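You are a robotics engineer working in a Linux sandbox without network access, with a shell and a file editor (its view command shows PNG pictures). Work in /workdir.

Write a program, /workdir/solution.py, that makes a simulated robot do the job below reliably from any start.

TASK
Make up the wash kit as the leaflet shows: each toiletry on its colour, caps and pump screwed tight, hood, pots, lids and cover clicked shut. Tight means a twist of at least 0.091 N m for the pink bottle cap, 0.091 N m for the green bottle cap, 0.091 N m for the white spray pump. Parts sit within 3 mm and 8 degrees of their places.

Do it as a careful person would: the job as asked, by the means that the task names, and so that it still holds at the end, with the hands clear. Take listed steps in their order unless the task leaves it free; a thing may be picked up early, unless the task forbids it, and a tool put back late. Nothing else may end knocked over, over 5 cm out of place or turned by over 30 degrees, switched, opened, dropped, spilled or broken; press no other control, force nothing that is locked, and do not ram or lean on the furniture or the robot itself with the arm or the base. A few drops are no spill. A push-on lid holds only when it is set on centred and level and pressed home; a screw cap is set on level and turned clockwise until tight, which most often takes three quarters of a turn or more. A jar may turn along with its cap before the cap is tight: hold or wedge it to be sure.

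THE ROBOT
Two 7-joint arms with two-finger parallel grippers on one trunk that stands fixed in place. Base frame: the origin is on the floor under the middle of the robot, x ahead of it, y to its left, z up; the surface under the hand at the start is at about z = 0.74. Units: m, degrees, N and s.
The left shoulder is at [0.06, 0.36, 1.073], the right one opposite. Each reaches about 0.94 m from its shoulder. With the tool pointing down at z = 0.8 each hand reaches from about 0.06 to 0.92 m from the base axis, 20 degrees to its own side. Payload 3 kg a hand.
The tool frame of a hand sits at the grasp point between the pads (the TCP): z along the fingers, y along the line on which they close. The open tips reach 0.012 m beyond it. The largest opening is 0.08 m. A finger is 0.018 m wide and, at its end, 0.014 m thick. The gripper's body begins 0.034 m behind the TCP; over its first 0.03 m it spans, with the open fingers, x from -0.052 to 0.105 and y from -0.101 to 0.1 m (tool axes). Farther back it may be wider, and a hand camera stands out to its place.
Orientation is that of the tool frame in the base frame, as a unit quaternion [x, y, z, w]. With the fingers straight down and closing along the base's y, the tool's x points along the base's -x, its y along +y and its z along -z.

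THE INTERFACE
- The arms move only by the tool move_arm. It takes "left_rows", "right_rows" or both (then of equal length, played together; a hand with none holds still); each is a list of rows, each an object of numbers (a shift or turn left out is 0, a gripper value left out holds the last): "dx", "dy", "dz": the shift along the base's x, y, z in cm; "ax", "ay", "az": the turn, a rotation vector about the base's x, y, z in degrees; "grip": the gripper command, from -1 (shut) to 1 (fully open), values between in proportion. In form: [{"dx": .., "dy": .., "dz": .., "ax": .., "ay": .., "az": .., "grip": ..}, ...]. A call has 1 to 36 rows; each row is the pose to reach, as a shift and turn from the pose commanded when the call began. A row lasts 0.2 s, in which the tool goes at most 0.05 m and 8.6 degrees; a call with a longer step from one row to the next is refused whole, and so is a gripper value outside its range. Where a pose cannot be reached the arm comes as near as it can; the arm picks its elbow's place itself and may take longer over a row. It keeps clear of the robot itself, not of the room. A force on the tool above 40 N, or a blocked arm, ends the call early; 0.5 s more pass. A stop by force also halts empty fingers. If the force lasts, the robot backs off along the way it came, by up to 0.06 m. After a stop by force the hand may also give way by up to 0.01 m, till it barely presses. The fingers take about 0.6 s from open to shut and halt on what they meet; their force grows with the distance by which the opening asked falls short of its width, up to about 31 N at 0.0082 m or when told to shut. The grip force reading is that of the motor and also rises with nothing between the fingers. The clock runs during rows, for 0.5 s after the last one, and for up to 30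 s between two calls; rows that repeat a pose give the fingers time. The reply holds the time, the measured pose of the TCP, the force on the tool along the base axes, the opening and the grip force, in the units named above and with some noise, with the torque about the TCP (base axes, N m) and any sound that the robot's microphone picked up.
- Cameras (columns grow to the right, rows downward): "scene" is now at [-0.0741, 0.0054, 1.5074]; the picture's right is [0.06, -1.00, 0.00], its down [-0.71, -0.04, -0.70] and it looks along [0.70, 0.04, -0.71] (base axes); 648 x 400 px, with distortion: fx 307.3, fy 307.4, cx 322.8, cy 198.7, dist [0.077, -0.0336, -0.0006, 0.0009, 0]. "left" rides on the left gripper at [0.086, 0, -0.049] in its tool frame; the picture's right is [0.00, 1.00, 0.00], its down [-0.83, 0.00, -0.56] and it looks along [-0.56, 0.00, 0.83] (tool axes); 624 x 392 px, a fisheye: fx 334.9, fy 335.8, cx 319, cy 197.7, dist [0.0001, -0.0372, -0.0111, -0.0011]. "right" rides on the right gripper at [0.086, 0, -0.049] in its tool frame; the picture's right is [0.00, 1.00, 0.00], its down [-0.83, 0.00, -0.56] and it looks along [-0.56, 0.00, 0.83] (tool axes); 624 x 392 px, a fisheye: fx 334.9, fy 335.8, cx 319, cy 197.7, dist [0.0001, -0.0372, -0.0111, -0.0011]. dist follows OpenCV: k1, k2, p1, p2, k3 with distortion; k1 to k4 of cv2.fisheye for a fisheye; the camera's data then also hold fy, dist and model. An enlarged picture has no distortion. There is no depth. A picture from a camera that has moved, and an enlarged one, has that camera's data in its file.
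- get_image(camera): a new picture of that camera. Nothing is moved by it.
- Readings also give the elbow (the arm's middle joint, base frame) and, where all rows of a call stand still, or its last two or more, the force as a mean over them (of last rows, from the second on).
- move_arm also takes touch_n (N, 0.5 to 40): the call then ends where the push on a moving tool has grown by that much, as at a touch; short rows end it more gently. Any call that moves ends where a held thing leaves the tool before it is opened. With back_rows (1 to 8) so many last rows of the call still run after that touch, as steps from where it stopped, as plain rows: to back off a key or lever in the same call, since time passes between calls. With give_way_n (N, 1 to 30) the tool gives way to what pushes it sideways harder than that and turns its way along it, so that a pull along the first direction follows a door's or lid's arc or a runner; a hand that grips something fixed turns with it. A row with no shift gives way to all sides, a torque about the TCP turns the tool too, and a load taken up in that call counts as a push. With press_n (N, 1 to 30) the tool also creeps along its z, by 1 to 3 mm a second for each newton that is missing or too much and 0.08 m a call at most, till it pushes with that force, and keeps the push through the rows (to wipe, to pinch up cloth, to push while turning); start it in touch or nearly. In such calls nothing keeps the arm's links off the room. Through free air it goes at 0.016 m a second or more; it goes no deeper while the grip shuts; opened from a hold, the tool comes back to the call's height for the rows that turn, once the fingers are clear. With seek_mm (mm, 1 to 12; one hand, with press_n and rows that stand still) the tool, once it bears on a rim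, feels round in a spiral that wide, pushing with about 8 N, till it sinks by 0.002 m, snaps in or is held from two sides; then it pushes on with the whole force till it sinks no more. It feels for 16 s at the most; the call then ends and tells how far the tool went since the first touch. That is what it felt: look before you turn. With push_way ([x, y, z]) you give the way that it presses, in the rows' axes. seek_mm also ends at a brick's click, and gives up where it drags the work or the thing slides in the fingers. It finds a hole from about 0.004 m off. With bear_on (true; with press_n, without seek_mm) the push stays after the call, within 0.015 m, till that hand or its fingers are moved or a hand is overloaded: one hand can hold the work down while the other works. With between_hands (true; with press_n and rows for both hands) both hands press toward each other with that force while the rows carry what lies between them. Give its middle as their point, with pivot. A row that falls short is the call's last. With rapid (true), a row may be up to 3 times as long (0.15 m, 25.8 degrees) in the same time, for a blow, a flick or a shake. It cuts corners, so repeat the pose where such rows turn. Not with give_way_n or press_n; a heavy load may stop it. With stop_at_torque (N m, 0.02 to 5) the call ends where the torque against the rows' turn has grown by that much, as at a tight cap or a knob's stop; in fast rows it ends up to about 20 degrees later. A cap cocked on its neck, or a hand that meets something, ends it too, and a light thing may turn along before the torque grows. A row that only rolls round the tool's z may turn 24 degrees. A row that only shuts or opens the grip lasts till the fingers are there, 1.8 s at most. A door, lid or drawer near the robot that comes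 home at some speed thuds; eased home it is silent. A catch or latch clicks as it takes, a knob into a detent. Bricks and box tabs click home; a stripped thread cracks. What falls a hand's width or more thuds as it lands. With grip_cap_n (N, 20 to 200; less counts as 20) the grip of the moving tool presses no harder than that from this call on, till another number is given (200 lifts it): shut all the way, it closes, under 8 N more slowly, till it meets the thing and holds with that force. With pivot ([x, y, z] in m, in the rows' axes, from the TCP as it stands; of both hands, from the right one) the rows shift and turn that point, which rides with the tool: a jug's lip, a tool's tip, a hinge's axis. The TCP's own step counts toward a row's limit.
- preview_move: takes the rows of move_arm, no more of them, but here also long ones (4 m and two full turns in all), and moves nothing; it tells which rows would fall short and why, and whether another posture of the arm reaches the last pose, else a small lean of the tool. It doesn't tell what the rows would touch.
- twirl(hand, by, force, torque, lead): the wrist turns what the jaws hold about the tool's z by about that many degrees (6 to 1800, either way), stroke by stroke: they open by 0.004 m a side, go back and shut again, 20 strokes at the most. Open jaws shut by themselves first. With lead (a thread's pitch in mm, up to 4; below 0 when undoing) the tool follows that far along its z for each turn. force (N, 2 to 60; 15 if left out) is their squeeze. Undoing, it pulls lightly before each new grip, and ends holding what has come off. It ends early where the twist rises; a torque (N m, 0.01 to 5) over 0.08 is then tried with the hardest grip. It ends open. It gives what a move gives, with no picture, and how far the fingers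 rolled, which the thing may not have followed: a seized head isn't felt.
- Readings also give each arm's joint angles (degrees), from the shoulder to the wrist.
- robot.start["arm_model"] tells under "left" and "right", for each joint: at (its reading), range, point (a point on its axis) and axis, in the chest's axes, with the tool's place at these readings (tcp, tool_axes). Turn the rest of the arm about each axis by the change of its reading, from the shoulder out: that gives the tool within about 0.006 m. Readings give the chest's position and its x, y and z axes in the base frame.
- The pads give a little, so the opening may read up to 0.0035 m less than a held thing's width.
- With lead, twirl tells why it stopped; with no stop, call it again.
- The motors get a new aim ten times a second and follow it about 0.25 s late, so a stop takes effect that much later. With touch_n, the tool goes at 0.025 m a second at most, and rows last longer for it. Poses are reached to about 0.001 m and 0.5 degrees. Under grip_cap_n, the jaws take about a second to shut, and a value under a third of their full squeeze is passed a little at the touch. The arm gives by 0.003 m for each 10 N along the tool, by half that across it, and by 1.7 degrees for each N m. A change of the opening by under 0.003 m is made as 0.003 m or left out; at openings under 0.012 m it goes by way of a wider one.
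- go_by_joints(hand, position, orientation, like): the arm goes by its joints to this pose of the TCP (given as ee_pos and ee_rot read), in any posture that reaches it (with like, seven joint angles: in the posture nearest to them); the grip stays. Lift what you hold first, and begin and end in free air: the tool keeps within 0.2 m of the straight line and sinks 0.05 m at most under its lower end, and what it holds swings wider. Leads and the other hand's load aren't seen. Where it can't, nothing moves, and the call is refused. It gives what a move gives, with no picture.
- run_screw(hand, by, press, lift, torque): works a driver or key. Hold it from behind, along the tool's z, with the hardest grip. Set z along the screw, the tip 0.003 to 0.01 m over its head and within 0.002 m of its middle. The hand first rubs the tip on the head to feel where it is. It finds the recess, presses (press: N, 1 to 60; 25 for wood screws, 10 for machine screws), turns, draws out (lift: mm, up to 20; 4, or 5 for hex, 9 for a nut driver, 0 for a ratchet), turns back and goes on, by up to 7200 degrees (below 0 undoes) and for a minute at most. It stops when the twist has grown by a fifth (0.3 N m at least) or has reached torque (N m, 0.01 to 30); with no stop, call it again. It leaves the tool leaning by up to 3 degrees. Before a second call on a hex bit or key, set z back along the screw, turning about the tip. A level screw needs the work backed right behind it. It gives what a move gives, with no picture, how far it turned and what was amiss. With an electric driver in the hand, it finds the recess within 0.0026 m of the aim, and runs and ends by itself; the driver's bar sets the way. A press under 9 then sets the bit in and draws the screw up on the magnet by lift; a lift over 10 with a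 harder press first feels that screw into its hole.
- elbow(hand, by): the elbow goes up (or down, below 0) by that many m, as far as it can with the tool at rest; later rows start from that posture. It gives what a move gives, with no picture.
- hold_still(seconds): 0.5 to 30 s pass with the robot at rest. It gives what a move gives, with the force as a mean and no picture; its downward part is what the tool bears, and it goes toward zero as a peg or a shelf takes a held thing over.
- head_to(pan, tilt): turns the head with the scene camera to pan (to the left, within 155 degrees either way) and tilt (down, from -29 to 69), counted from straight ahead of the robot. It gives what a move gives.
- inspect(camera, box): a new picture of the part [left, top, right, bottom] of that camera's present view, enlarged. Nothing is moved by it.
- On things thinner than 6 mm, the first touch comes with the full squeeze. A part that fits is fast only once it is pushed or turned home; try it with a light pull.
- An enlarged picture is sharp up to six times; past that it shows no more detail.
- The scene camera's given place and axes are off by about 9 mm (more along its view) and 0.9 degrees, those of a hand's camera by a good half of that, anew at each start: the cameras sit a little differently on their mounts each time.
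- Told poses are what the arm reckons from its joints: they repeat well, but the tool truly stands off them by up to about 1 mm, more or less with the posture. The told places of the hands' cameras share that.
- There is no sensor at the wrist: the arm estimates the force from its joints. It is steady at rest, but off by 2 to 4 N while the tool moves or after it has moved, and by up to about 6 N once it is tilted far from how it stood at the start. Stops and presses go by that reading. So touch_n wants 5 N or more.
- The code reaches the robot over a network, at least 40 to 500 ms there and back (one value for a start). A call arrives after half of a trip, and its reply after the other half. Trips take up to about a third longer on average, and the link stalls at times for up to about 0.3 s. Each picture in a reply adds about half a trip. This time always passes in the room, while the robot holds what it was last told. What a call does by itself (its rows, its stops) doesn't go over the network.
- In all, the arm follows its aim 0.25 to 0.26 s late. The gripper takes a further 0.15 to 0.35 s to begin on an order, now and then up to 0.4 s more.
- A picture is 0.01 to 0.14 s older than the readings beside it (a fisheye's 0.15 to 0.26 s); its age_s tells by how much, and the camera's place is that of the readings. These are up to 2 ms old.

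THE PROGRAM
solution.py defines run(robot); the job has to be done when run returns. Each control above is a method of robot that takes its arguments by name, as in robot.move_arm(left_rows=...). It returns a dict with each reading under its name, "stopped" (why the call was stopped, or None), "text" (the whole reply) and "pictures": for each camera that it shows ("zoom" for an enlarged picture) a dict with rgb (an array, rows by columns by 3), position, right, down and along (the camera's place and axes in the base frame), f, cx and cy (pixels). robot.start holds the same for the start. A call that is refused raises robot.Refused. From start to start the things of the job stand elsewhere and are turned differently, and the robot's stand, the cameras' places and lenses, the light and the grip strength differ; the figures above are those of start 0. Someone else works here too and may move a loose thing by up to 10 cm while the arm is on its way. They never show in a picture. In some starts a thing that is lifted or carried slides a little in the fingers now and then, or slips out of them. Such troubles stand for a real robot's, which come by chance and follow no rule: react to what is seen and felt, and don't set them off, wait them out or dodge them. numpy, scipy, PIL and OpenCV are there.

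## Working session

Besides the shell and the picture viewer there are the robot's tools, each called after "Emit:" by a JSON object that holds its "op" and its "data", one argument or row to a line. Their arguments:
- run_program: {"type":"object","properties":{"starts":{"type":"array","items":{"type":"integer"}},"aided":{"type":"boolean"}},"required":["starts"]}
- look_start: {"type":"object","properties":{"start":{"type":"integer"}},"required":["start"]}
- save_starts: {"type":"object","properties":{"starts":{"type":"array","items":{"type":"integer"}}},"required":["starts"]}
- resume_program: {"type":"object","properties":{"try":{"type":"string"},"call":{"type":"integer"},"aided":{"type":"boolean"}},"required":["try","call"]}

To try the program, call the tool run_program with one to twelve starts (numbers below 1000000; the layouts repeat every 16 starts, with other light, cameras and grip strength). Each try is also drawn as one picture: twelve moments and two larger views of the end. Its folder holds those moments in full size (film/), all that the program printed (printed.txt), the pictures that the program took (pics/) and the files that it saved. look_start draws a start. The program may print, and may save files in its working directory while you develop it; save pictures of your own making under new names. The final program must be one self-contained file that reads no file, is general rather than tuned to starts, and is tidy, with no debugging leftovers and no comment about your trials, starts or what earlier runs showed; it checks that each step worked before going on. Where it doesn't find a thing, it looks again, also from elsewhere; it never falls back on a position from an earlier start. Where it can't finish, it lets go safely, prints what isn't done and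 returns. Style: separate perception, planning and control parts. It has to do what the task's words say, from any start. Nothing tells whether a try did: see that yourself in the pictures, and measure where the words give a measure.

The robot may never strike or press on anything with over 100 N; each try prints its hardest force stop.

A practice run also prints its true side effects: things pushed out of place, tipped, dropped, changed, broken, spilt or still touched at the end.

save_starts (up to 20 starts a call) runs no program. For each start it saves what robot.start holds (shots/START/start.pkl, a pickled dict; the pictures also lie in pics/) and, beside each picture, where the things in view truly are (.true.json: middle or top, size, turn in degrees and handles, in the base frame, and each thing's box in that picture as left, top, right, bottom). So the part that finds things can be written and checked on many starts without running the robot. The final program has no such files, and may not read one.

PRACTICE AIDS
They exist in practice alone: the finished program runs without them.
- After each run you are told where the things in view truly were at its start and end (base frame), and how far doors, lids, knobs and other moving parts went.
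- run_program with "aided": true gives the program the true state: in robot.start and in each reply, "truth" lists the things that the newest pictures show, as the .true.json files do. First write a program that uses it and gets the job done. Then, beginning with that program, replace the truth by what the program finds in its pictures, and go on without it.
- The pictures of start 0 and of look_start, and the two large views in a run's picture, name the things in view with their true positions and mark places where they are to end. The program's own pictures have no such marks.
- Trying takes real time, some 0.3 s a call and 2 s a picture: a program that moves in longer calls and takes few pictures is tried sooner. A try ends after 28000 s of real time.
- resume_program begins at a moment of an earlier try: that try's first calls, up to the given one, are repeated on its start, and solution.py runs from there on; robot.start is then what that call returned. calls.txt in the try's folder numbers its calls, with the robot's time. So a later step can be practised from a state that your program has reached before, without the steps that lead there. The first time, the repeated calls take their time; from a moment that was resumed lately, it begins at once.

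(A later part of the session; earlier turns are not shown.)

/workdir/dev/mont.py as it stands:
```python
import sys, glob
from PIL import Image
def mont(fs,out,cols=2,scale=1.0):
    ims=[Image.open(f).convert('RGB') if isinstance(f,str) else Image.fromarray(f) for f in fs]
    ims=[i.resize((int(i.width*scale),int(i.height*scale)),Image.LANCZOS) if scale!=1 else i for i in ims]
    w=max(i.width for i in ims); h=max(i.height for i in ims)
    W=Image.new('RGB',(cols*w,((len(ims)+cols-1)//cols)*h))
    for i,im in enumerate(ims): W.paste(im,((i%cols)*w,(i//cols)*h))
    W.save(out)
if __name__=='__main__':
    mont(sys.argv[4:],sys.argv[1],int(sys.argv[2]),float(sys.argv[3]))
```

Emit:
{"op": "run_program", "data": {
  "starts": [1]
}}

```text
start 1: the program ran to its end; ended at 4 s after 3 calls; force stops 0; side effects: none; picture: runs/008_start1/film.png
truly, at the start (base frame, m): grey wash case middle [0.697, -0.019, 0.752], turned -86.0 degrees; long divider middle [0.896, 0.296, 0.757], turned -93.0 degrees; short divider middle [0.856, 0.298, 0.757], turned -93.0 degrees; short divider middle [0.816, 0.3, 0.757], turned -93.0 degrees; pink travel bottle middle [0.802, 0.049, 0.777], turned -90.0 degrees; white bottle nozzle middle [0.677, -0.212, 0.756], turned -84.0 degrees; green travel bottle middle [0.831, 0.147, 0.777], turned -74.0 degrees; white bottle nozzle middle [0.684, -0.269, 0.756], turned -84.0 degrees; blue spray bottle middle [0.726, 0.236, 0.777], turned -83.0 degrees; orange cream pot middle [0.636, 0.144, 0.753], turned -81.0 degrees; yellow soap holder middle [0.558, 0.181, 0.748], turned -90.0 degrees; small soap cake middle [0.67, 0.232, 0.75], turned -96.0 degrees; small black tube middle [0.715, 0.45, 0.784],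 turned -74.0 degrees; pink bottle cap middle [0.585, -0.107, 0.752], turned -128.0 degrees; green bottle cap middle [0.566, -0.177, 0.752], turned -75.0 degrees; white spray pump middle [0.692, -0.347, 0.795], turned -84.0 degrees
truly, at the end (base frame, m): grey wash case middle [0.697, -0.019, 0.752], turned -86.0 degrees; long divider middle [0.896, 0.296, 0.757], turned -93.0 degrees; short divider middle [0.856, 0.298, 0.757], turned -93.0 degrees; short divider middle [0.816, 0.3, 0.757], turned -93.0 degrees; pink travel bottle middle [0.802, 0.049, 0.777], turned -90.0 degrees; white bottle nozzle middle [0.677, -0.212, 0.756], turned -84.0 degrees; green travel bottle middle [0.831, 0.147, 0.777], turned -74.0 degrees; white bottle nozzle middle [0.684, -0.269, 0.756], turned -84.0 degrees; blue spray bottle middle [0.726, 0.236, 0.777], turned -83.0 degrees; orange cream pot middle [0.636, 0.144, 0.753], turned -81.0 degrees; yellow soap holder middle [0.558, 0.181, 0.748], turned -90.0 degrees; small soap cake middle [0.67, 0.232, 0.75], turned -96.0 degrees; small black tube middle [0.715, 0.45, 0.784], turned -74.0 degrees; pink bottle cap middle [0.585, -0.107, 0.752], turned -128.0 degrees; green bottle cap middle [0.566, -0.177, 0.752], turned -75.0 degrees; white spray pump middle [0.692, -0.347, 0.795], turned -84.0 degrees
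[ 0.74082323 -0.019       0.90424218]
{'stopped': None, 'text': 'right hand would fall short: row 1 (row 1: the arm is stretched; short by 0.084 m and 8.0 degrees; no clear posture reaches the last pose from here)', 'right hand would fall short': 'row 1 (row 1: the arm is stretched; short by 0.084 m and 8.0 degrees; no clear posture reaches the last pose from here)', 'pictures': {}}
time_s: 4.3
left_ee_pos: [0.4999, 0.4495, 1.0504]
left_ee_rot: [0.0, 1.0, 0.0, 0.0]
left_wrist_force: [-0.2, 0.6, 1.1]
left_wrist_torque: [-0.05, 0.06, -0.01]
left_gripper_width: 0.08
left_gripper_force: 0.0
left_joint angles: [-3.3, -15.7, -7.9, 138.9, -2.6, 56.6, -9.5]
left_elbow: [0.0529, 0.371, 1.3991]
right_ee_pos: [0.7136, -0.0853, 0.9465]
right_ee_rot: [-0.001, 0.975, -0.001, -0.224]
right_wrist_force: [-0.9, -0.7, -0.5]
right_wrist_torque: [-0.1, 0.05, -0.08]
right_gripper_width: 0.08
right_gripper_force: 0.1
right_joint angles: [18.1, 68.4, 7.1, 25.8, 2.9, 110.1, 22.4]
right_elbow: [0.3649, -0.2502, 1.1129]
right hand out of reach, approached as far as the arm can: row 7 (row 7: the arm is stretched; short by 0.004 m and 0.0 degrees)
right joints allow a turn about the tool's z of: [100.0, -230.0]
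chest position: [-0.0001, 0.0002, 1.0729]
chest axes: [[1.0, 0.0, 0.0001], [0.0, 1.0, 0.0], [-0.0001, 0.0, 1.0]]
head pan, tilt: [3.3, 45.6]
```

```bash
cd /workdir; cat > dev/truth.py <<'EOF'
import json, numpy as np
def truth(s):
    things={}
    for c in ['scene','left','right']:
        for t in json.load(open(f'/workdir/shots/{s%16}/pics/000_{c}.true.json'))['things']:
            things.setdefault((t['name'],tuple(t['centre'])),t)
    return list(things.values())
EOF
python3 - <<'EOF'
import sys; sys.path.insert(0,'dev')
from truth import *
from collections import defaultdict
D=defaultdict(list)
for s in range(16):
    for t in truth(s):
        c=np.array(t['centre']); dl=np.hypot(c[0]-.06,c[1]-.36); dr=np.hypot(c[0]-.06,c[1]+.36)
        D[t['name']].append((c[0],c[1],c[2],t['yaw'],dl,dr,*t['size']))
np.set_printoptions(precision=3,suppress=True,linewidth=200)
for k,v in D.items():
    v=np.array(v); print(k,'\n  ',v.min(0),'\n  ',v.max(0))
print(np.array(D['long divider'])[:,[0,1,3,4]].T)
print(np.array(D['grey wash case'])[:,[0,1,3,4,5]].T)
EOF
```

```text
grey wash case 
   [   0.689   -0.024    0.752 -109.       0.721    0.723    0.171    0.117    0.024] 
   [  0.775   0.02    0.752 -55.      0.802   0.799   0.171   0.117   0.024]
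long divider 
   [   0.838    0.158    0.757 -117.       0.786    0.971    0.157    0.004    0.019] 
   [  0.92    0.326   0.757 -71.      0.866   1.075   0.157   0.004   0.019]
short divider 
   [   0.758    0.157    0.757 -117.       0.707    0.9      0.103    0.004    0.019] 
   [  0.882   0.337   0.757 -71.      0.827   1.054   0.103   0.004   0.019]
pink travel bottle 
   [   0.567    0.029    0.777 -109.       0.587    0.643    0.04     0.04     0.075] 
   [  0.825   0.165   0.777 -56.      0.805   0.898   0.04    0.04    0.075]
white bottle nozzle 
   [   0.668   -0.326    0.756 -105.       0.809    0.619    0.02     0.02     0.016] 
   [  0.733  -0.14    0.756 -76.      0.958   0.702   0.02    0.02    0.016]
green travel bottle 
   [   0.664    0.147    0.777 -119.       0.616    0.806    0.04     0.04     0.075] 
   [  0.831   0.246   0.777 -51.      0.8     0.923   0.04    0.04    0.075]
blue spray bottle 
   [   0.657    0.236    0.777 -103.       0.598    0.866    0.04     0.04     0.075] 
   [  0.771   0.358   0.777 -60.      0.711   1.01    0.04    0.04    0.075]
orange cream pot 
   [   0.551    0.03     0.753 -118.       0.548    0.627    0.043    0.043    0.026] 
   [  0.679   0.168   0.753 -62.      0.657   0.812   0.043   0.043   0.026]
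yellow soap holder 
   [   0.553    0.154    0.748 -106.       0.503    0.735    0.046    0.046    0.016] 
   [  0.693   0.262   0.748 -54.      0.644   0.875   0.046   0.046   0.016]
small soap cake 
   [   0.557    0.232    0.75  -134.       0.498    0.848    0.033    0.033    0.021] 
   [  0.696   0.352   0.75  -71.      0.642   0.908   0.033   0.033   0.021]
small black tube 
   [  0.551   0.385   0.784 -97.      0.492   0.892   0.038   0.033   0.089] 
   [  0.715   0.463   0.784 -43.      0.661   1.042   0.038   0.033   0.089]
pink bottle cap 
   [   0.55    -0.252    0.752 -129.       0.698    0.505    0.027    0.027    0.023] 
   [  0.704  -0.107   0.752 -52.      0.827   0.675   0.027   0.027   0.023]
green bottle cap 
   [   0.564   -0.205    0.752 -106.       0.635    0.538    0.027    0.027    0.023] 
   [  0.638  -0.026   0.752 -55.      0.771   0.662   0.027   0.027   0.023]
white spray pump 
   [   0.671   -0.404    0.795 -105.       0.886    0.611    0.027    0.027    0.087] 
   [  0.726  -0.275   0.795 -76.      1.014   0.667   0.027   0.027   0.087]
[[   0.888    0.896    0.852    0.852    0.854    0.854    0.864    0.885    0.902    0.838    0.856    0.92     0.85     0.843    0.882    0.891]
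 [   0.297    0.296    0.287    0.275    0.326    0.261    0.257    0.318    0.158    0.251    0.237    0.285    0.205    0.259    0.326    0.308]
 [-117.     -93.     -94.     -85.     -98.     -94.     -92.    -101.     -89.     -85.     -93.    -111.     -82.     -85.     -71.     -96.   ]
 [   0.83     0.838    0.795    0.797    0.795    0.8      0.811    0.826    0.866    0.786    0.805    0.863    0.805    0.789    0.823    0.833]]
[[   0.72     0.697    0.689    0.706    0.754    0.754    0.756    0.696    0.698    0.775    0.737    0.721    0.737    0.742    0.765    0.692]
 [  -0.003   -0.019    0.006   -0.019    0.012    0.005   -0.02     0.001    0.003   -0.003   -0.017    0.02    -0.024   -0.008    0.016    0.013]
 [ -55.     -86.     -99.     -95.     -81.     -94.     -72.    -109.    -103.     -63.     -88.     -91.    -102.    -109.     -88.     -96.   ]
 [   0.753    0.741    0.722    0.749    0.776    0.78     0.793    0.73     0.731    0.802    0.775    0.743    0.778    0.775    0.784    0.721]
 [   0.75     0.723    0.728    0.73     0.787    0.784    0.775    0.731    0.734    0.799    0.759    0.762    0.756    0.767    0.799    0.734]]
```

```bash
cd /workdir
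cat > dev/lib0.py <<'EOF'
import numpy as np, cv2, pickle
from scipy.spatial.transform import Rotation as Rot
DOWN = np.array([[-1.,0,0],[0,1,0],[0,0,-1]])
def Rz(d): return Rot.from_euler('z',d,degrees=True).as_matrix()
def Ry(d): return Rot.from_euler('y',d,degrees=True).as_matrix()
def Rx(d): return Rot.from_euler('x',d,degrees=True).as_matrix()
class Arm:
    def __init__(s, robot, side):
        s.robot=robot; s.side=side; s.take(robot.start)
        s.sh=np.array([0.06,0.36 if side=='left' else -0.36,1.073])
    def take(s,r):
        s.r=r; s.p=np.array(r[s.side+'_ee_pos'],float); s.R=Rot.from_quat(r[s.side+'_ee_rot']).as_matrix()
        s.w=r[s.side+'_gripper_width']; s.f=np.array(r[s.side+'_wrist_force'])
        return r
    def stretch(s,p,R):
        d=s.sh-(p-0.207*R[:,2]); h=d@R[:,2]; rho=np.linalg.norm(d-h*R[:,2])
        return np.hypot(rho-0.088,h)
    def go(s,p=None,R=None,grip=None,step=0.04,astep=8,**kw):
        p=s.p if p is None else np.array(p,float); R=s.R if R is None else R
        d=p-s.p; rv=Rot.from_matrix(R@s.R.T).as_rotvec(degrees=True)
        n=max(1,int(np.ceil(max(np.linalg.norm(d)/step,np.linalg.norm(rv)/astep))))
        rows=[]
        for i in range(1,n+1):
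            f=i/n
            row=dict(dx=100*d[0]*f,dy=100*d[1]*f,dz=100*d[2]*f,ax=rv[0]*f,ay=rv[1]*f,az=rv[2]*f)
            if grip is not None: row['grip']=grip
            rows.append(row)
        r=s.take(s.robot.move_arm(**{s.side+'_rows':rows},**kw))
        s.show(r)
        return r
    def show(s,r):
        ex=[l for l in r['text'].split('\n') if not l.startswith(('left_','right_','chest','head','time_s',s.side+' joints allow'))]
        if ex or r['stopped']: print('   !',r['stopped'],ex)
    def grip(s,g,**kw):
        r=s.take(s.robot.move_arm(**{s.side+'_rows':[dict(grip=g)]},**kw)); s.show(r); return r
    def state(s,tag=''):
        print(tag,'t',s.r['time_s'],'p',s.p,'w',s.w,'gf',s.r[s.side+'_gripper_force'],'f',s.f,'tq',s.r[s.side+'_wrist_torque'],'q',s.r[s.side+'_joint angles'])
    def radial(s,t): return np.degrees(np.arctan2(t[1]-s.sh[1],t[0]-s.sh[0]))
CAM_T=np.array([0.086,0,-0.049]); CAM_AL=np.array([-0.56,0,0.8285])
def view_pose(target,dist,az,off):
    R=Rz(az)@Ry(34.06-off)@DOWN
    c=np.array(target)-dist*(R@CAM_AL)
    return c-R@CAM_T,R
def zoom_centre(robot,side,half):
    return robot.inspect(camera=side,box=[int(319-half),int(198-half),int(319+half),int(198+half)])
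def zoom_at(robot,A,P,half):
    d=A.R.T@(np.array(P)-A.p)-CAM_T
    x,y,z=d[1],d@[-0.8285,0,-0.56],d@CAM_AL
    th=np.arctan2(np.hypot(x,y),z); k=335*th*(1-0.037*th**4)/max(np.hypot(x,y),1e-9)
    u,v=319+k*x,198+k*y
    return robot.inspect(camera=A.side,box=[int(max(0,u-half)),int(max(0,v-half)),int(min(624,u+half)),int(min(392,v+half))])
EOF
cat dev/lib0.py > solution.py; cat >> solution.py <<'EOF'
def run(robot):
    L=Arm(robot,'left'); R=Arm(robot,'right')
    out=[]
    sc=robot.start['pictures']['scene']
    def back(u,v,z):
        n=cv2.undistortPoints(np.array([[[u,v]]],float),np.array([[sc['f'],0,sc['cx']],[0,sc['fy'],sc['cy']],[0,0,1]]),np.array(sc['dist'],float))[0,0]
        d=sc['along']+n[0]*sc['right']+n[1]*sc['down']; return sc['position']+d*(z-sc['position'][2])/d[2]
    def shot(A,name,t,dist,az,off,half):
        t=np.array(t); az=az+A.radial(t)
        p,Rm=view_pose(t,dist,az,off)
        while A.stretch(p,Rm)>0.71: off+=2; p,Rm=view_pose(t,dist,az,off)
        r=A.go(p,Rm); r=A.take(robot.hold_still(seconds=0.5))
        z=zoom_centre(robot,A.side,half)
        out.append(dict(name=name,side=A.side,pic=z['pictures']['zoom'],pos=r[A.side+'_ee_pos'],rot=r[A.side+'_ee_rot'],q=r[A.side+'_joint angles']))
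        print(name,np.round(t,3),off,np.round(1000*(A.p-p),1))
    L.go([0.5,0.45,1.05])
    C=np.array([0.697,-0.019,0.743])
    for az,off,d in [(0,20,0.25),(0,35,0.22),(60,25,0.25),(120,25,0.25),(180,25,0.25),(90,10,0.2),(0,45,0.25),(-60,25,0.25),(-100,25,0.25),(0,20,0.35)]:
        shot(R,'case',C,d,az,off,int(335*0.1/d))
    for name,t,h in [('nozzle',[0.677,-0.212,0.756],50),('pump',[0.692,-0.347,0.795],70),('cap',[0.585,-0.107,0.752],50),('hood',back(400,212,0.75),50),('plid',back(452,203,0.75),50),('ylid',back(346,175,0.75),50)]:
        shot(R,name,t,0.25,0,58,h); shot(R,name,t,0.22,60,25,h)
    t=back(422,170,0.8); shot(R,'cover',t,0.35,0,55,120); shot(R,'cover',t,0.35,60,35,120)
    R.go([0.5,-0.45,1.05],DOWN)
    for az,off,d in [(0,20,0.25),(0,35,0.22),(60,25,0.25),(120,25,0.25),(180,25,0.25),(90,10,0.2),(0,45,0.25),(-60,25,0.25),(-100,25,0.25),(0,20,0.35)]:
        shot(L,'case',C,d,az,off,int(335*0.1/d))
    for name,t,h in [('bottle',[0.802,0.049,0.777],65),('opot',[0.636,0.144,0.753],50),('holder',[0.558,0.181,0.748],50),('soap',[0.67,0.232,0.75],50),('ppot',back(234,200,0.75),50),('tube',[0.715,0.45,0.784],75)]:
        shot(L,name,t,0.25,0,58,h); shot(L,name,t,0.22,60,25,h)
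    t=[0.856,0.298,0.757]; shot(L,'rack',t,0.25,0,55,115); shot(L,'rack',t,0.25,70,45,100); shot(L,'rack',[0.85,0.33,0.757],0.22,80,45,50)
    L.go([0.5,0.45,1.05],DOWN)
    pickle.dump(out,open('cal.pkl','wb'))
EOF
```

```text
(no output)
```

Emit:
{"op": "run_program", "data": {
  "starts": [1]
}}

```text
start 1: the program ran to its end; ended at 206 s after 150 calls; force stops 0; side effects: none; picture: runs/009_start1/film.png
truly, at the start (base frame, m): grey wash case middle [0.697, -0.019, 0.752], turned -86.0 degrees; long divider middle [0.896, 0.296, 0.757], turned -93.0 degrees; short divider middle [0.856, 0.298, 0.757], turned -93.0 degrees; short divider middle [0.816, 0.3, 0.757], turned -93.0 degrees; pink travel bottle middle [0.802, 0.049, 0.777], turned -90.0 degrees; white bottle nozzle middle [0.677, -0.212, 0.756], turned -84.0 degrees; green travel bottle middle [0.831, 0.147, 0.777], turned -74.0 degrees; white bottle nozzle middle [0.684, -0.269, 0.756], turned -84.0 degrees; blue spray bottle middle [0.726, 0.236, 0.777], turned -83.0 degrees; orange cream pot middle [0.636, 0.144, 0.753], turned -81.0 degrees; yellow soap holder middle [0.558, 0.181, 0.748], turned -90.0 degrees; small soap cake middle [0.67, 0.232, 0.75], turned -96.0 degrees; small black tube middle [0.715, 0.45, 0.784], turned -74.0 degrees; pink bottle cap middle [0.585, -0.107, 0.752], turned -128.0 degrees; green bottle cap middle [0.566, -0.177, 0.752], turned -75.0 degrees; white spray pump middle [0.692, -0.347, 0.795], turned -84.0 degrees
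truly, at the end (base frame, m): grey wash case middle [0.697, -0.019, 0.752], turned -86.0 degrees; long divider middle [0.896, 0.296, 0.757], turned -93.0 degrees; short divider middle [0.856, 0.298, 0.757], turned -93.0 degrees; short divider middle [0.816, 0.3, 0.757], turned -93.0 degrees; pink travel bottle middle [0.802, 0.049, 0.777], turned -90.0 degrees; white bottle nozzle middle [0.677, -0.212, 0.756], turned -84.0 degrees; green travel bottle middle [0.831, 0.147, 0.777], turned -74.0 degrees; white bottle nozzle middle [0.684, -0.269, 0.756], turned -84.0 degrees; blue spray bottle middle [0.726, 0.236, 0.777], turned -83.0 degrees; orange cream pot middle [0.636, 0.144, 0.753], turned -81.0 degrees; yellow soap holder middle [0.558, 0.181, 0.748], turned -90.0 degrees; small soap cake middle [0.67, 0.232, 0.75], turned -96.0 degrees; small black tube middle [0.715, 0.45, 0.784], turned -74.0 degrees; pink bottle cap middle [0.585, -0.107, 0.752], turned -128.0 degrees; green bottle cap middle [0.566, -0.177, 0.752], turned -75.0 degrees; white spray pump middle [0.692, -0.347, 0.795], turned -84.0 degrees
case [ 0.697 -0.019  0.743] 20 [ 0.1  0.1 -0.2]
case [ 0.697 -0.019  0.743] 35 [ 0.  -0.   0.4]
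case [ 0.697 -0.019  0.743] 25 [ 0.1  0.1 -0.8]
case [ 0.697 -0.019  0.743] 25 [-0.3  0.1  0.4]
case [ 0.697 -0.019  0.743] 25 [ 0.2 -0.   0.5]
case [ 0.697 -0.019  0.743] 10 [-0.6 -0.   0. ]
case [ 0.697 -0.019  0.743] 45 [ 0.3 -0.4 -0.8]
case [ 0.697 -0.019  0.743] 25 [-0.1 -0.1  0.6]
case [ 0.697 -0.019  0.743] 25 [ 0.1  0.2 -0.1]
case [ 0.697 -0.019  0.743] 20 [-0.1 -0.1  0. ]
nozzle [ 0.677 -0.212  0.756] 58 [0.2 0.5 0.2]
nozzle [ 0.677 -0.212  0.756] 25 [-0.2 -0.6 -0.7]
pump [ 0.692 -0.347  0.795] 58 [0.3 0.7 0.9]
pump [ 0.692 -0.347  0.795] 25 [ 0.3 -0.8 -0.3]
cap [ 0.585 -0.107  0.752] 58 [-0.1  0.3 -0. ]
cap [ 0.585 -0.107  0.752] 25 [-0.  -0.2 -0.4]
hood [ 0.616 -0.235  0.75 ] 58 [0.  0.2 0.1]
hood [ 0.616 -0.235  0.75 ] 25 [-0.3  0.  -0.1]
plid [ 0.672 -0.43   0.75 ] 58 [ 0.   0.  -0.3]
plid [ 0.672 -0.43   0.75 ] 25 [ 0.3 -0.7  0.1]
ylid [ 0.81  -0.041  0.75 ] 58 [-0.4  0.8  1. ]
ylid [ 0.81  -0.041  0.75 ] 35 [ 0.4 -0.3 -0.5]
cover [ 0.797 -0.333  0.8  ] 55 [-0.2  0.  -0.1]
cover [ 0.797 -0.333  0.8  ] 35 [ 0.6  0.1 -0.3]
case [ 0.697 -0.019  0.743] 20 [1.  1.  0.5]
case [ 0.697 -0.019  0.743] 35 [-0.9 -1.3 -0.6]
case [ 0.697 -0.019  0.743] 25 [ 0.4 -0.3  0. ]
case [ 0.697 -0.019  0.743] 25 [-0.8  0.3 -0.6]
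   ! None ['left hand out of reach, approached as far as the arm can: row 5 (row 5: joint 7 at its end (1 is at the shoulder); short by 0.005 m and 8.0 degrees)']
case [ 0.697 -0.019  0.743] 25 [-14.2  -4.6   0.6]
case [ 0.697 -0.019  0.743] 10 [ 0.6 -0.1  0.6]
case [ 0.697 -0.019  0.743] 45 [ 0.3 -0.5 -0.5]
case [ 0.697 -0.019  0.743] 25 [-0.4 -0.3 -0.4]
case [ 0.697 -0.019  0.743] 25 [-0.1  0.2  0.3]
case [ 0.697 -0.019  0.743] 20 [-0.2 -0.1  0.6]
bottle [0.802 0.049 0.777] 58 [-0.1 -0.2 -0.4]
bottle [0.802 0.049 0.777] 31 [0.3 0.1 0.1]
opot [0.636 0.144 0.753] 58 [-0.1 -1.1  0.1]
opot [0.636 0.144 0.753] 25 [-0.5  0.2 -0.4]
holder [0.558 0.181 0.748] 58 [0.3 0.3 0.1]
holder [0.558 0.181 0.748] 25 [-0.4  0.4  0.5]
soap [0.67  0.232 0.75 ] 58 [ 0.1  0.3 -0.4]
soap [0.67  0.232 0.75 ] 25 [ 0.  -0.9 -0.3]
ppot [0.641 0.381 0.75 ] 58 [ 0.6  0.7 -0. ]
ppot [0.641 0.381 0.75 ] 25 [-0.4 -0.3  0.4]
tube [0.715 0.45  0.784] 58 [-0.   0.4 -0.4]
tube [0.715 0.45  0.784] 25 [ 0.1 -0.5  0.8]
rack [0.856 0.298 0.757] 55 [ 0.   0.2 -0.2]
rack [0.856 0.298 0.757] 45 [-0.  -0.  -0.1]
rack [0.85  0.33  0.757] 45 [ 0.   0.3 -0.1]
```

```bash
cd /workdir; python3 - <<'EOF'
import sys,pickle; sys.path.insert(0,'dev')
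from mont import mont
D=pickle.load(open('runs/009_start1/cal.pkl','rb'))
print([(i,d['name']) for i,d in enumerate(D) if d['name']!='case'])
mont([d['pic']['rgb'] for d in D[10:22]],'pics/m.png',4,0.7)
mont([d['pic']['rgb'] for d in D[34:46]],'pics/m2.png',4,0.7)
mont([d['pic']['rgb'] for d in D[22:24]+D[46:]+D[6:7]],'pics/m3.png',3,0.9)
EOF
```

```text
[(10, 'nozzle'), (11, 'nozzle'), (12, 'pump'), (13, 'pump'), (14, 'cap'), (15, 'cap'), (16, 'hood'), (17, 'hood'), (18, 'plid'), (19, 'plid'), (20, 'ylid'), (21, 'ylid'), (22, 'cover'), (23, 'cover'), (34, 'bottle'), (35, 'bottle'), (36, 'opot'), (37, 'opot'), (38, 'holder'), (39, 'holder'), (40, 'soap'), (41, 'soap'), (42, 'ppot'), (43, 'ppot'), (44, 'tube'), (45, 'tube'), (46, 'rack'), (47, 'rack'), (48, 'rack')]
```

View /workdir/pics/m.png

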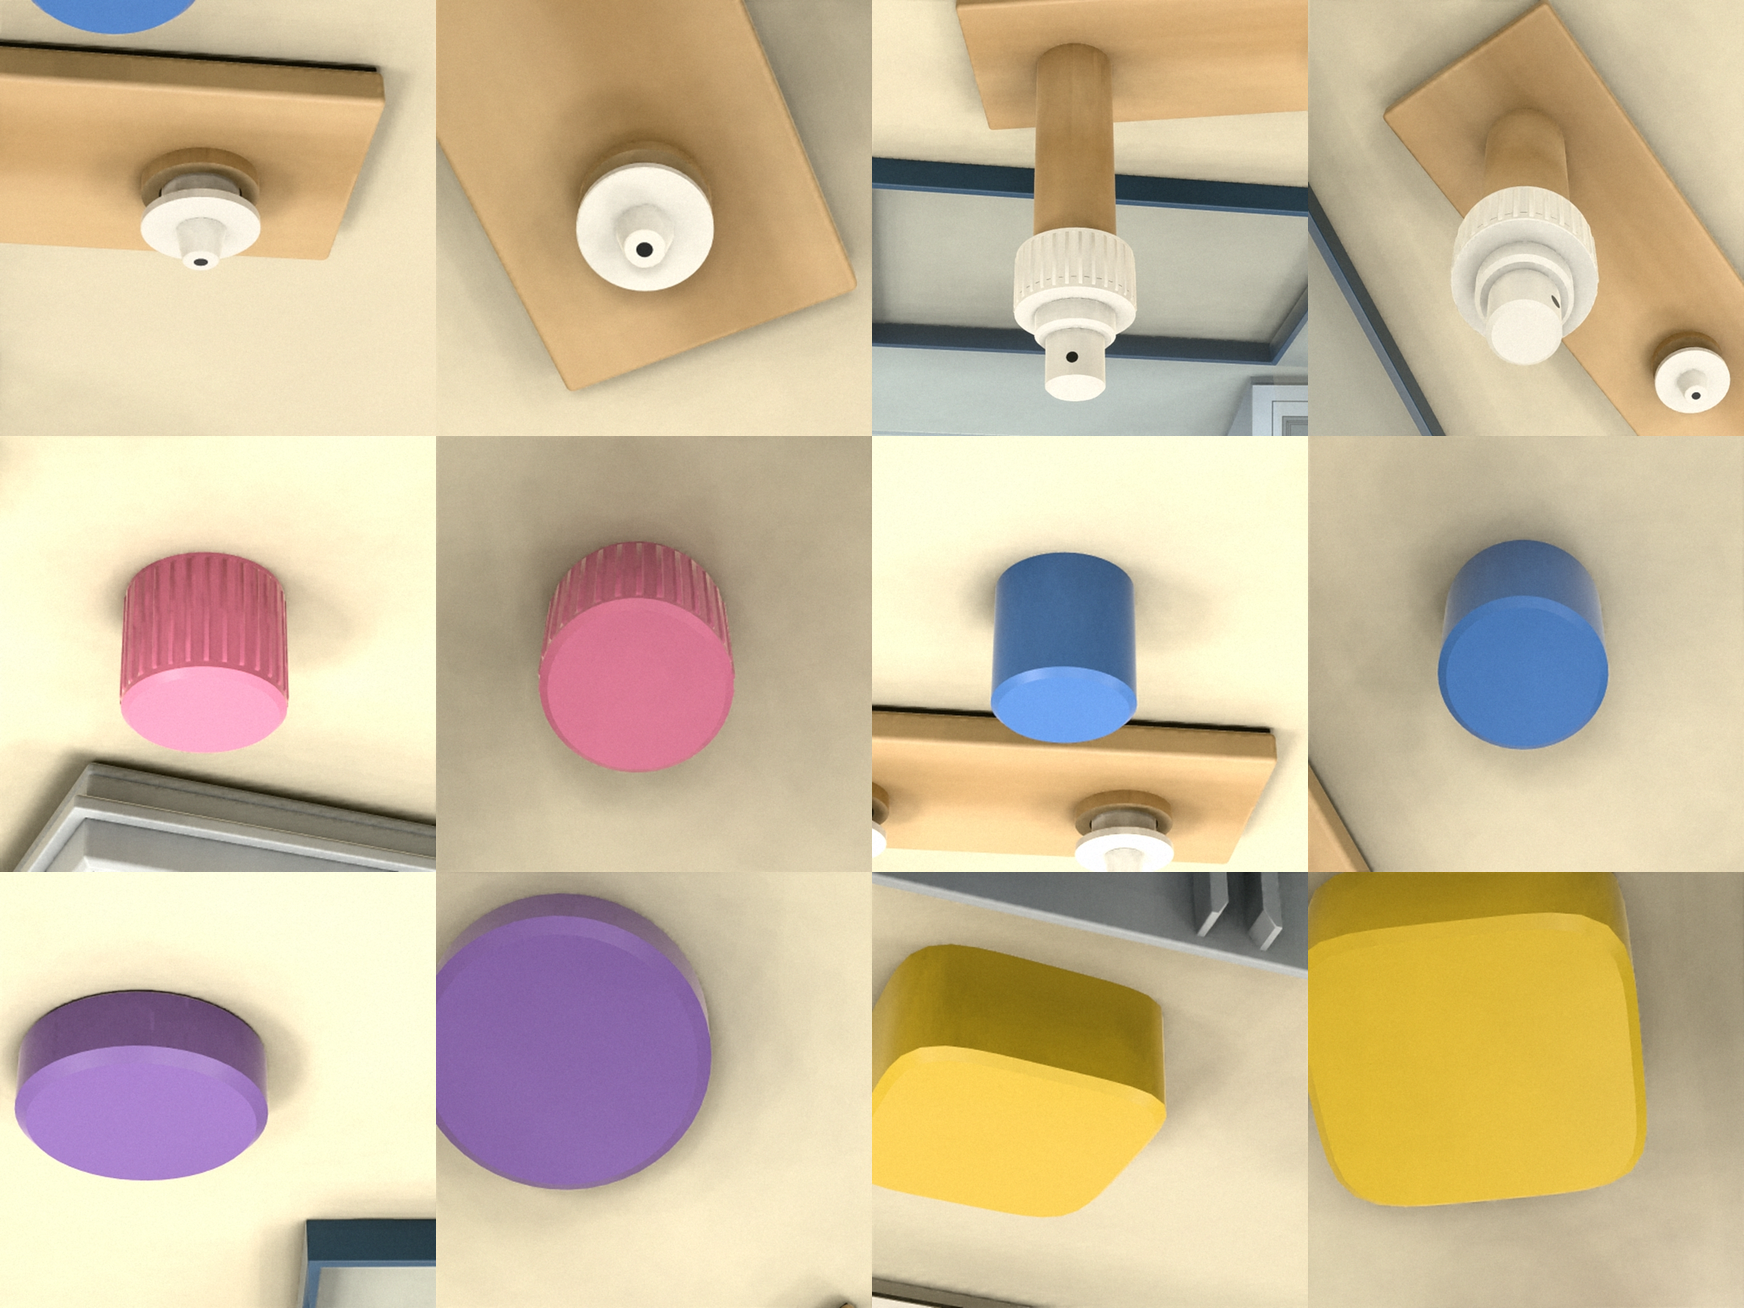

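View /workdir/pics/m2.png

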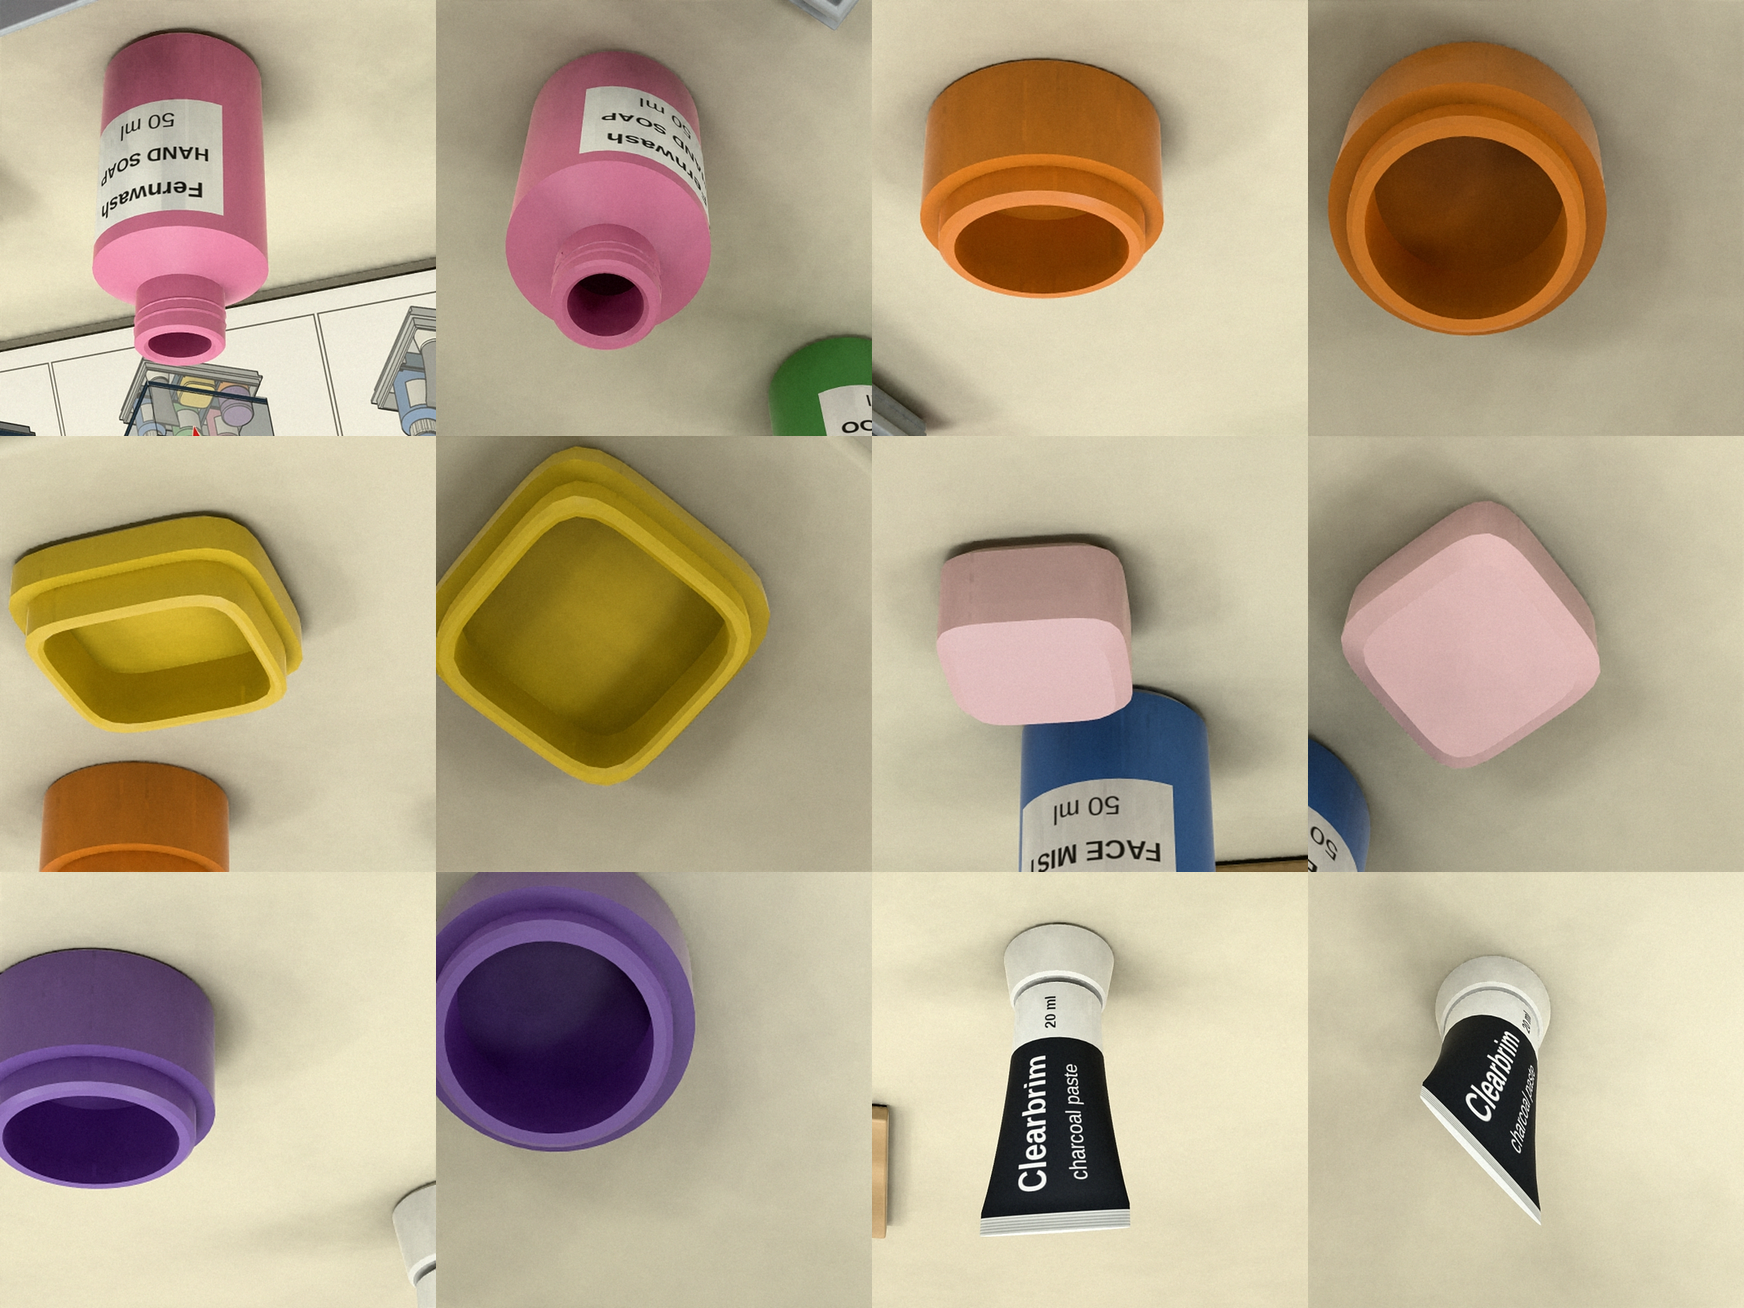

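View /workdir/pics/m3.png

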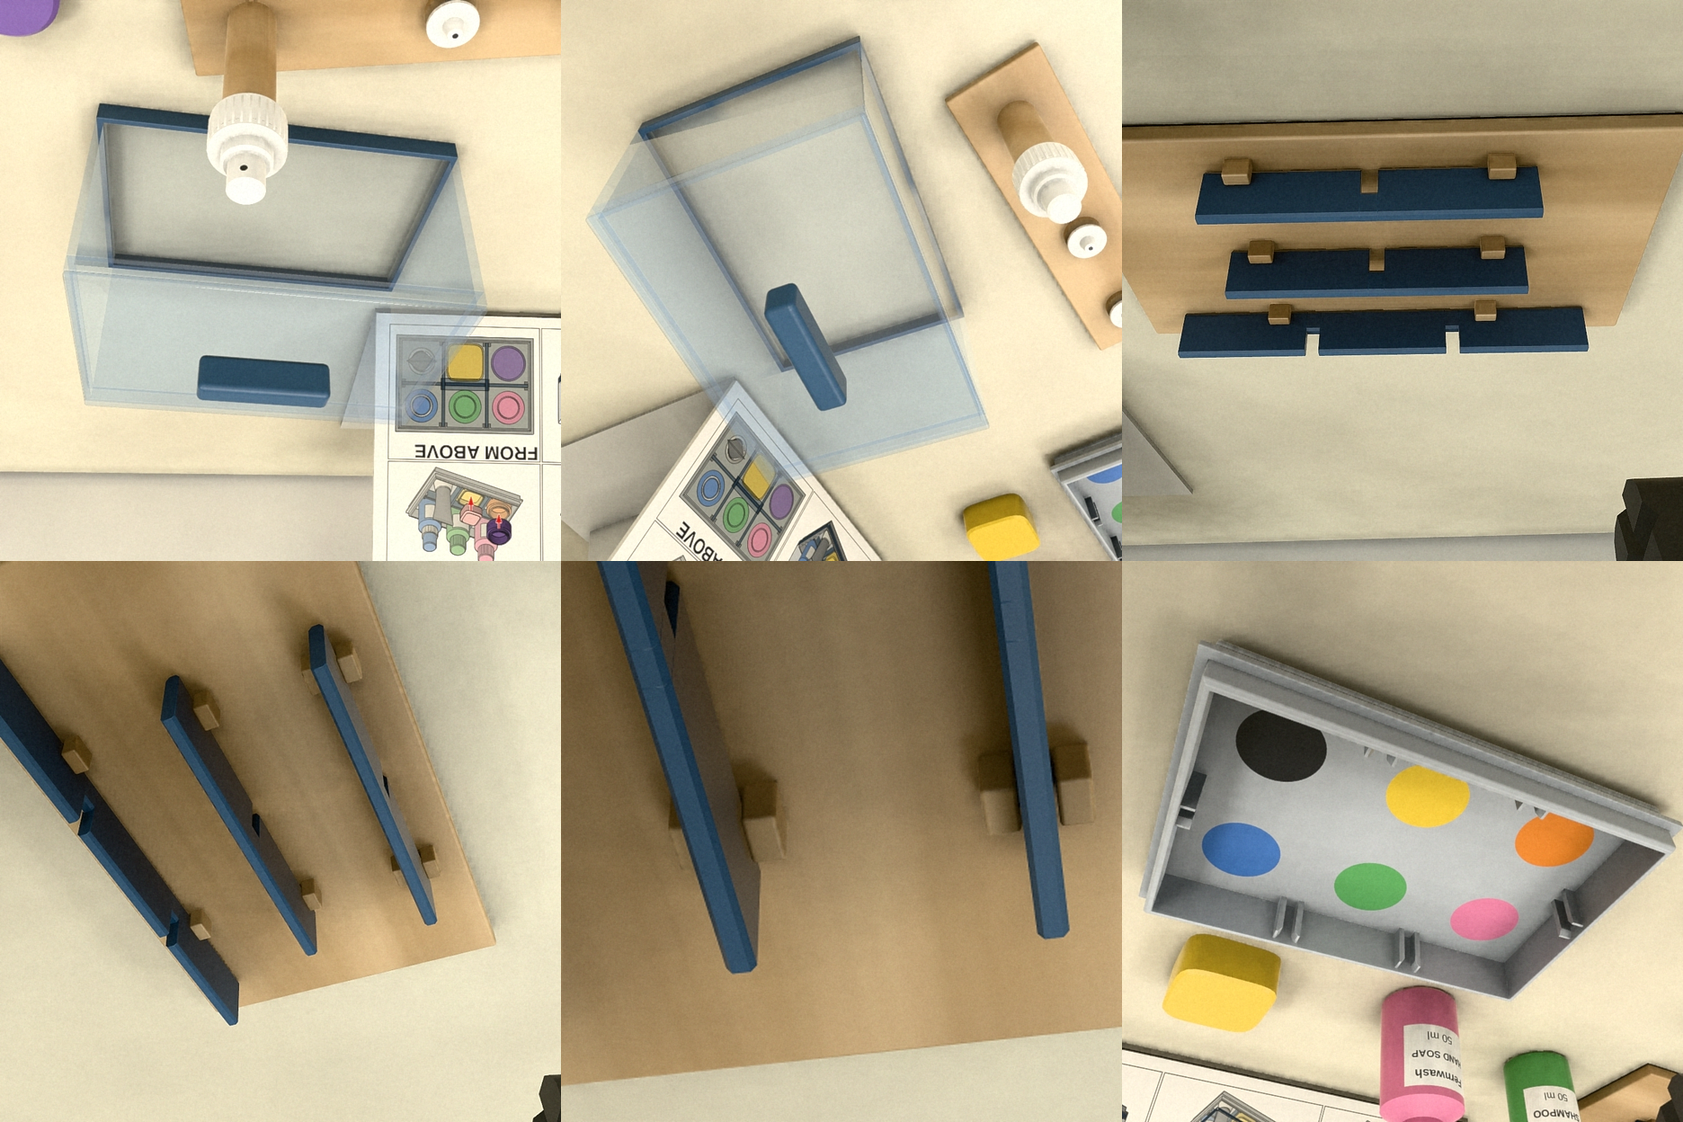

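```bash
cd /workdir
cat > dev/calx.py <<'EOF'
import numpy as np, cv2, pickle
from scipy.spatial.transform import Rotation as Rot
from scipy.optimize import least_squares
from scipy.ndimage import map_coordinates, gaussian_filter1d
def cam(pic,c):
    R0=np.array([pic['right'],pic['down'],pic['along']]).T
    U,_,V=np.linalg.svd(R0); R0=U@V
    return R0@Rot.from_rotvec(c[:3]).as_matrix(), pic['position']+R0@c[3:6]
def proj(pic,c,P):
    R,p=cam(pic,c); d=(P-p)@R
    return np.stack([pic['cx']+pic['f']*d[...,0]/d[...,2],pic['cy']+pic['f']*d[...,1]/d[...,2]],-1)
def back(pic,c,uv,z):
    R,p=cam(pic,c); uv=np.asarray(uv,float)
    d=np.stack([(uv[...,0]-pic['cx'])/pic['f'],(uv[...,1]-pic['cy'])/pic['f'],np.ones(uv.shape[:-1])],-1)@R.T
    return p+d*((z-p[2])/d[...,2])[...,None]
CELLS=np.array([(-1,1),(0,1),(1,1),(-1,-1),(0,-1),(1,-1)],float)
def dots(x,g):
    a=np.radians(x[3]); R=np.array([[np.cos(a),-np.sin(a)],[np.sin(a),np.cos(a)]])
    return np.c_[x[:2]+(CELLS*g[:2])@R.T,np.full(6,x[2])]
def edges(pic,c,x,g,rng):
    th=np.linspace(0,2*np.pi,48,endpoint=False); ring=np.c_[np.cos(th),np.sin(th),0*th]
    img=cv2.GaussianBlur(pic['rgb'].astype(np.float32),(0,0),0.8)
    out=[]
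    for k,d in enumerate(dots(x,g)):
        s=np.linspace(-rng,rng,61)
        P=d+ring[:,None,:]*(g[2]+s)[None,:,None]; uv=proj(pic,c,P)
        pr=np.stack([map_coordinates(img[...,ch],[uv[...,1],uv[...,0]],order=1,cval=np.nan) for ch in range(3)],-1)
        ref=np.median(pr[:,0],axis=0)
        gr=np.linalg.norm(gaussian_filter1d(pr,1.5,axis=1,order=1),axis=-1)
        for i in range(48):
            if np.isnan(gr[i]).any() or np.linalg.norm(pr[i,0]-ref)>35: continue
            j=gr[i].argmax()
            if 2<j<58:
                w=np.clip(gr[i]-0.5*gr[i,j],0,None)*(abs(np.arange(61)-j)<10); t=(w@np.arange(61))/w.sum()
                out.append((k,*[np.interp(t,np.arange(61),uv[i,:,m]) for m in (0,1)]))
    return np.array(out)
def solve(pics,x0,g0,freeg=True):
    p=np.r_[np.zeros(6),x0,g0]
    for rng in (0.009,0.005,0.002,0.0015):
        E=[edges(q,p[:6],p[6:10],p[10:],rng) for q in pics]
        def res(v):
            g=v[10:] if freeg else g0
            D=dots(v[6:10],g)
            return np.concatenate([1000*(np.linalg.norm(back(q,v[:6],e[:,1:],v[8])-D[e[:,0].astype(int)],axis=1)-g[2]) for q,e in zip(pics,E)])
        r=least_squares(res,p,loss='cauchy',f_scale=rng*200,x_scale=[.01]*3+[.003]*6+[1]+[.001]*3); p=r.x
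    return p,E,r
if __name__=='__main__':
    np.set_printoptions(precision=3,suppress=True,linewidth=200)
    D=pickle.load(open('runs/009_start1/cal.pkl','rb')); out={}
    for side in ('right','left'):
        pics=[d['pic'] for d in D if d['name']=='case' and d['side']==side]
        p,E,r=solve(pics,[0.697,-0.019,0.743,-86],[0.0535,0.0267,0.014])
        print(side,'rot',np.degrees(p[:3]),'t',1000*p[3:6],'case',1000*p[6:9],p[9],'geom',1000*p[10:],'rms',np.median(abs(r.fun)))
        out[side]=p
        for q,e in zip(pics,E):
            def res(v):
                return 1000*(np.linalg.norm(back(q,p[:6],e[:,1:],v[2])-dots(v,p[10:])[e[:,0].astype(int)],axis=1)-p[12])
            rr=least_squares(res,p[6:10],loss='cauchy',f_scale=0.1,x_scale=[.001]*3+[1])
            print('   ',len(e),(rr.x-p[6:10])*[1000,1000,1000,1],np.median(abs(rr.fun)).round(3))
    pickle.dump(out,open('dev/cal1.pkl','wb'))
EOF
python3 dev/calx.py
```

```text
right rot [ 0.466 -0.13   0.353] t [3.12  0.502 8.449] case [696.565 -18.007 743.129] -86.54632331544619 geom [54.024 26.992 14.922] rms 0.07475062762301796
    263 [ 0.092 -0.007 -0.031  0.001] 0.018
    262 [ 0.131 -0.109  0.049 -0.046] 0.033
    253 [-0.023 -0.112  0.264 -0.013] 0.021
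    257 [-0.095  0.049  0.161  0.023] 0.025
    265 [-0.016 -0.012 -0.06   0.074] 0.042
    231 [-0.03  -0.216  0.092  0.008] 0.025
    225 [-0.065 -0.096 -0.01  -0.042] 0.03
    262 [ 0.256  0.003 -0.368 -0.031] 0.03
    246 [-0.095 -0.004 -0.614  0.004] 0.037
    266 [-0.041  0.001  0.139  0.006] 0.015
left rot [0.275 0.024 0.456] t [ 9.1    4.297 -9.538] case [696.38  -18.499 743.476] -86.46107929767295 geom [53.922 26.96  14.926] rms 0.07467348994199749
    268 [ 0.01   0.089 -0.152 -0.   ] 0.018
    256 [ 0.097  0.019 -0.176 -0.052] 0.026
    275 [ 0.105 -0.195  0.177 -0.022] 0.02
    261 [-0.089  0.051  0.197  0.012] 0.023
    261 [ 0.019 -0.177  0.28   0.019] 0.024
    249 [-0.031 -0.028  0.295  0.013] 0.019
    238 [ 0.026 -0.409 -0.235 -0.053] 0.031
    250 [ 0.095 -0.232 -0.475  0.006] 0.021
    248 [-0.148 -0.029 -0.324  0.044] 0.027
    260 [-0.039  0.061  0.204  0.002] 0.014
```

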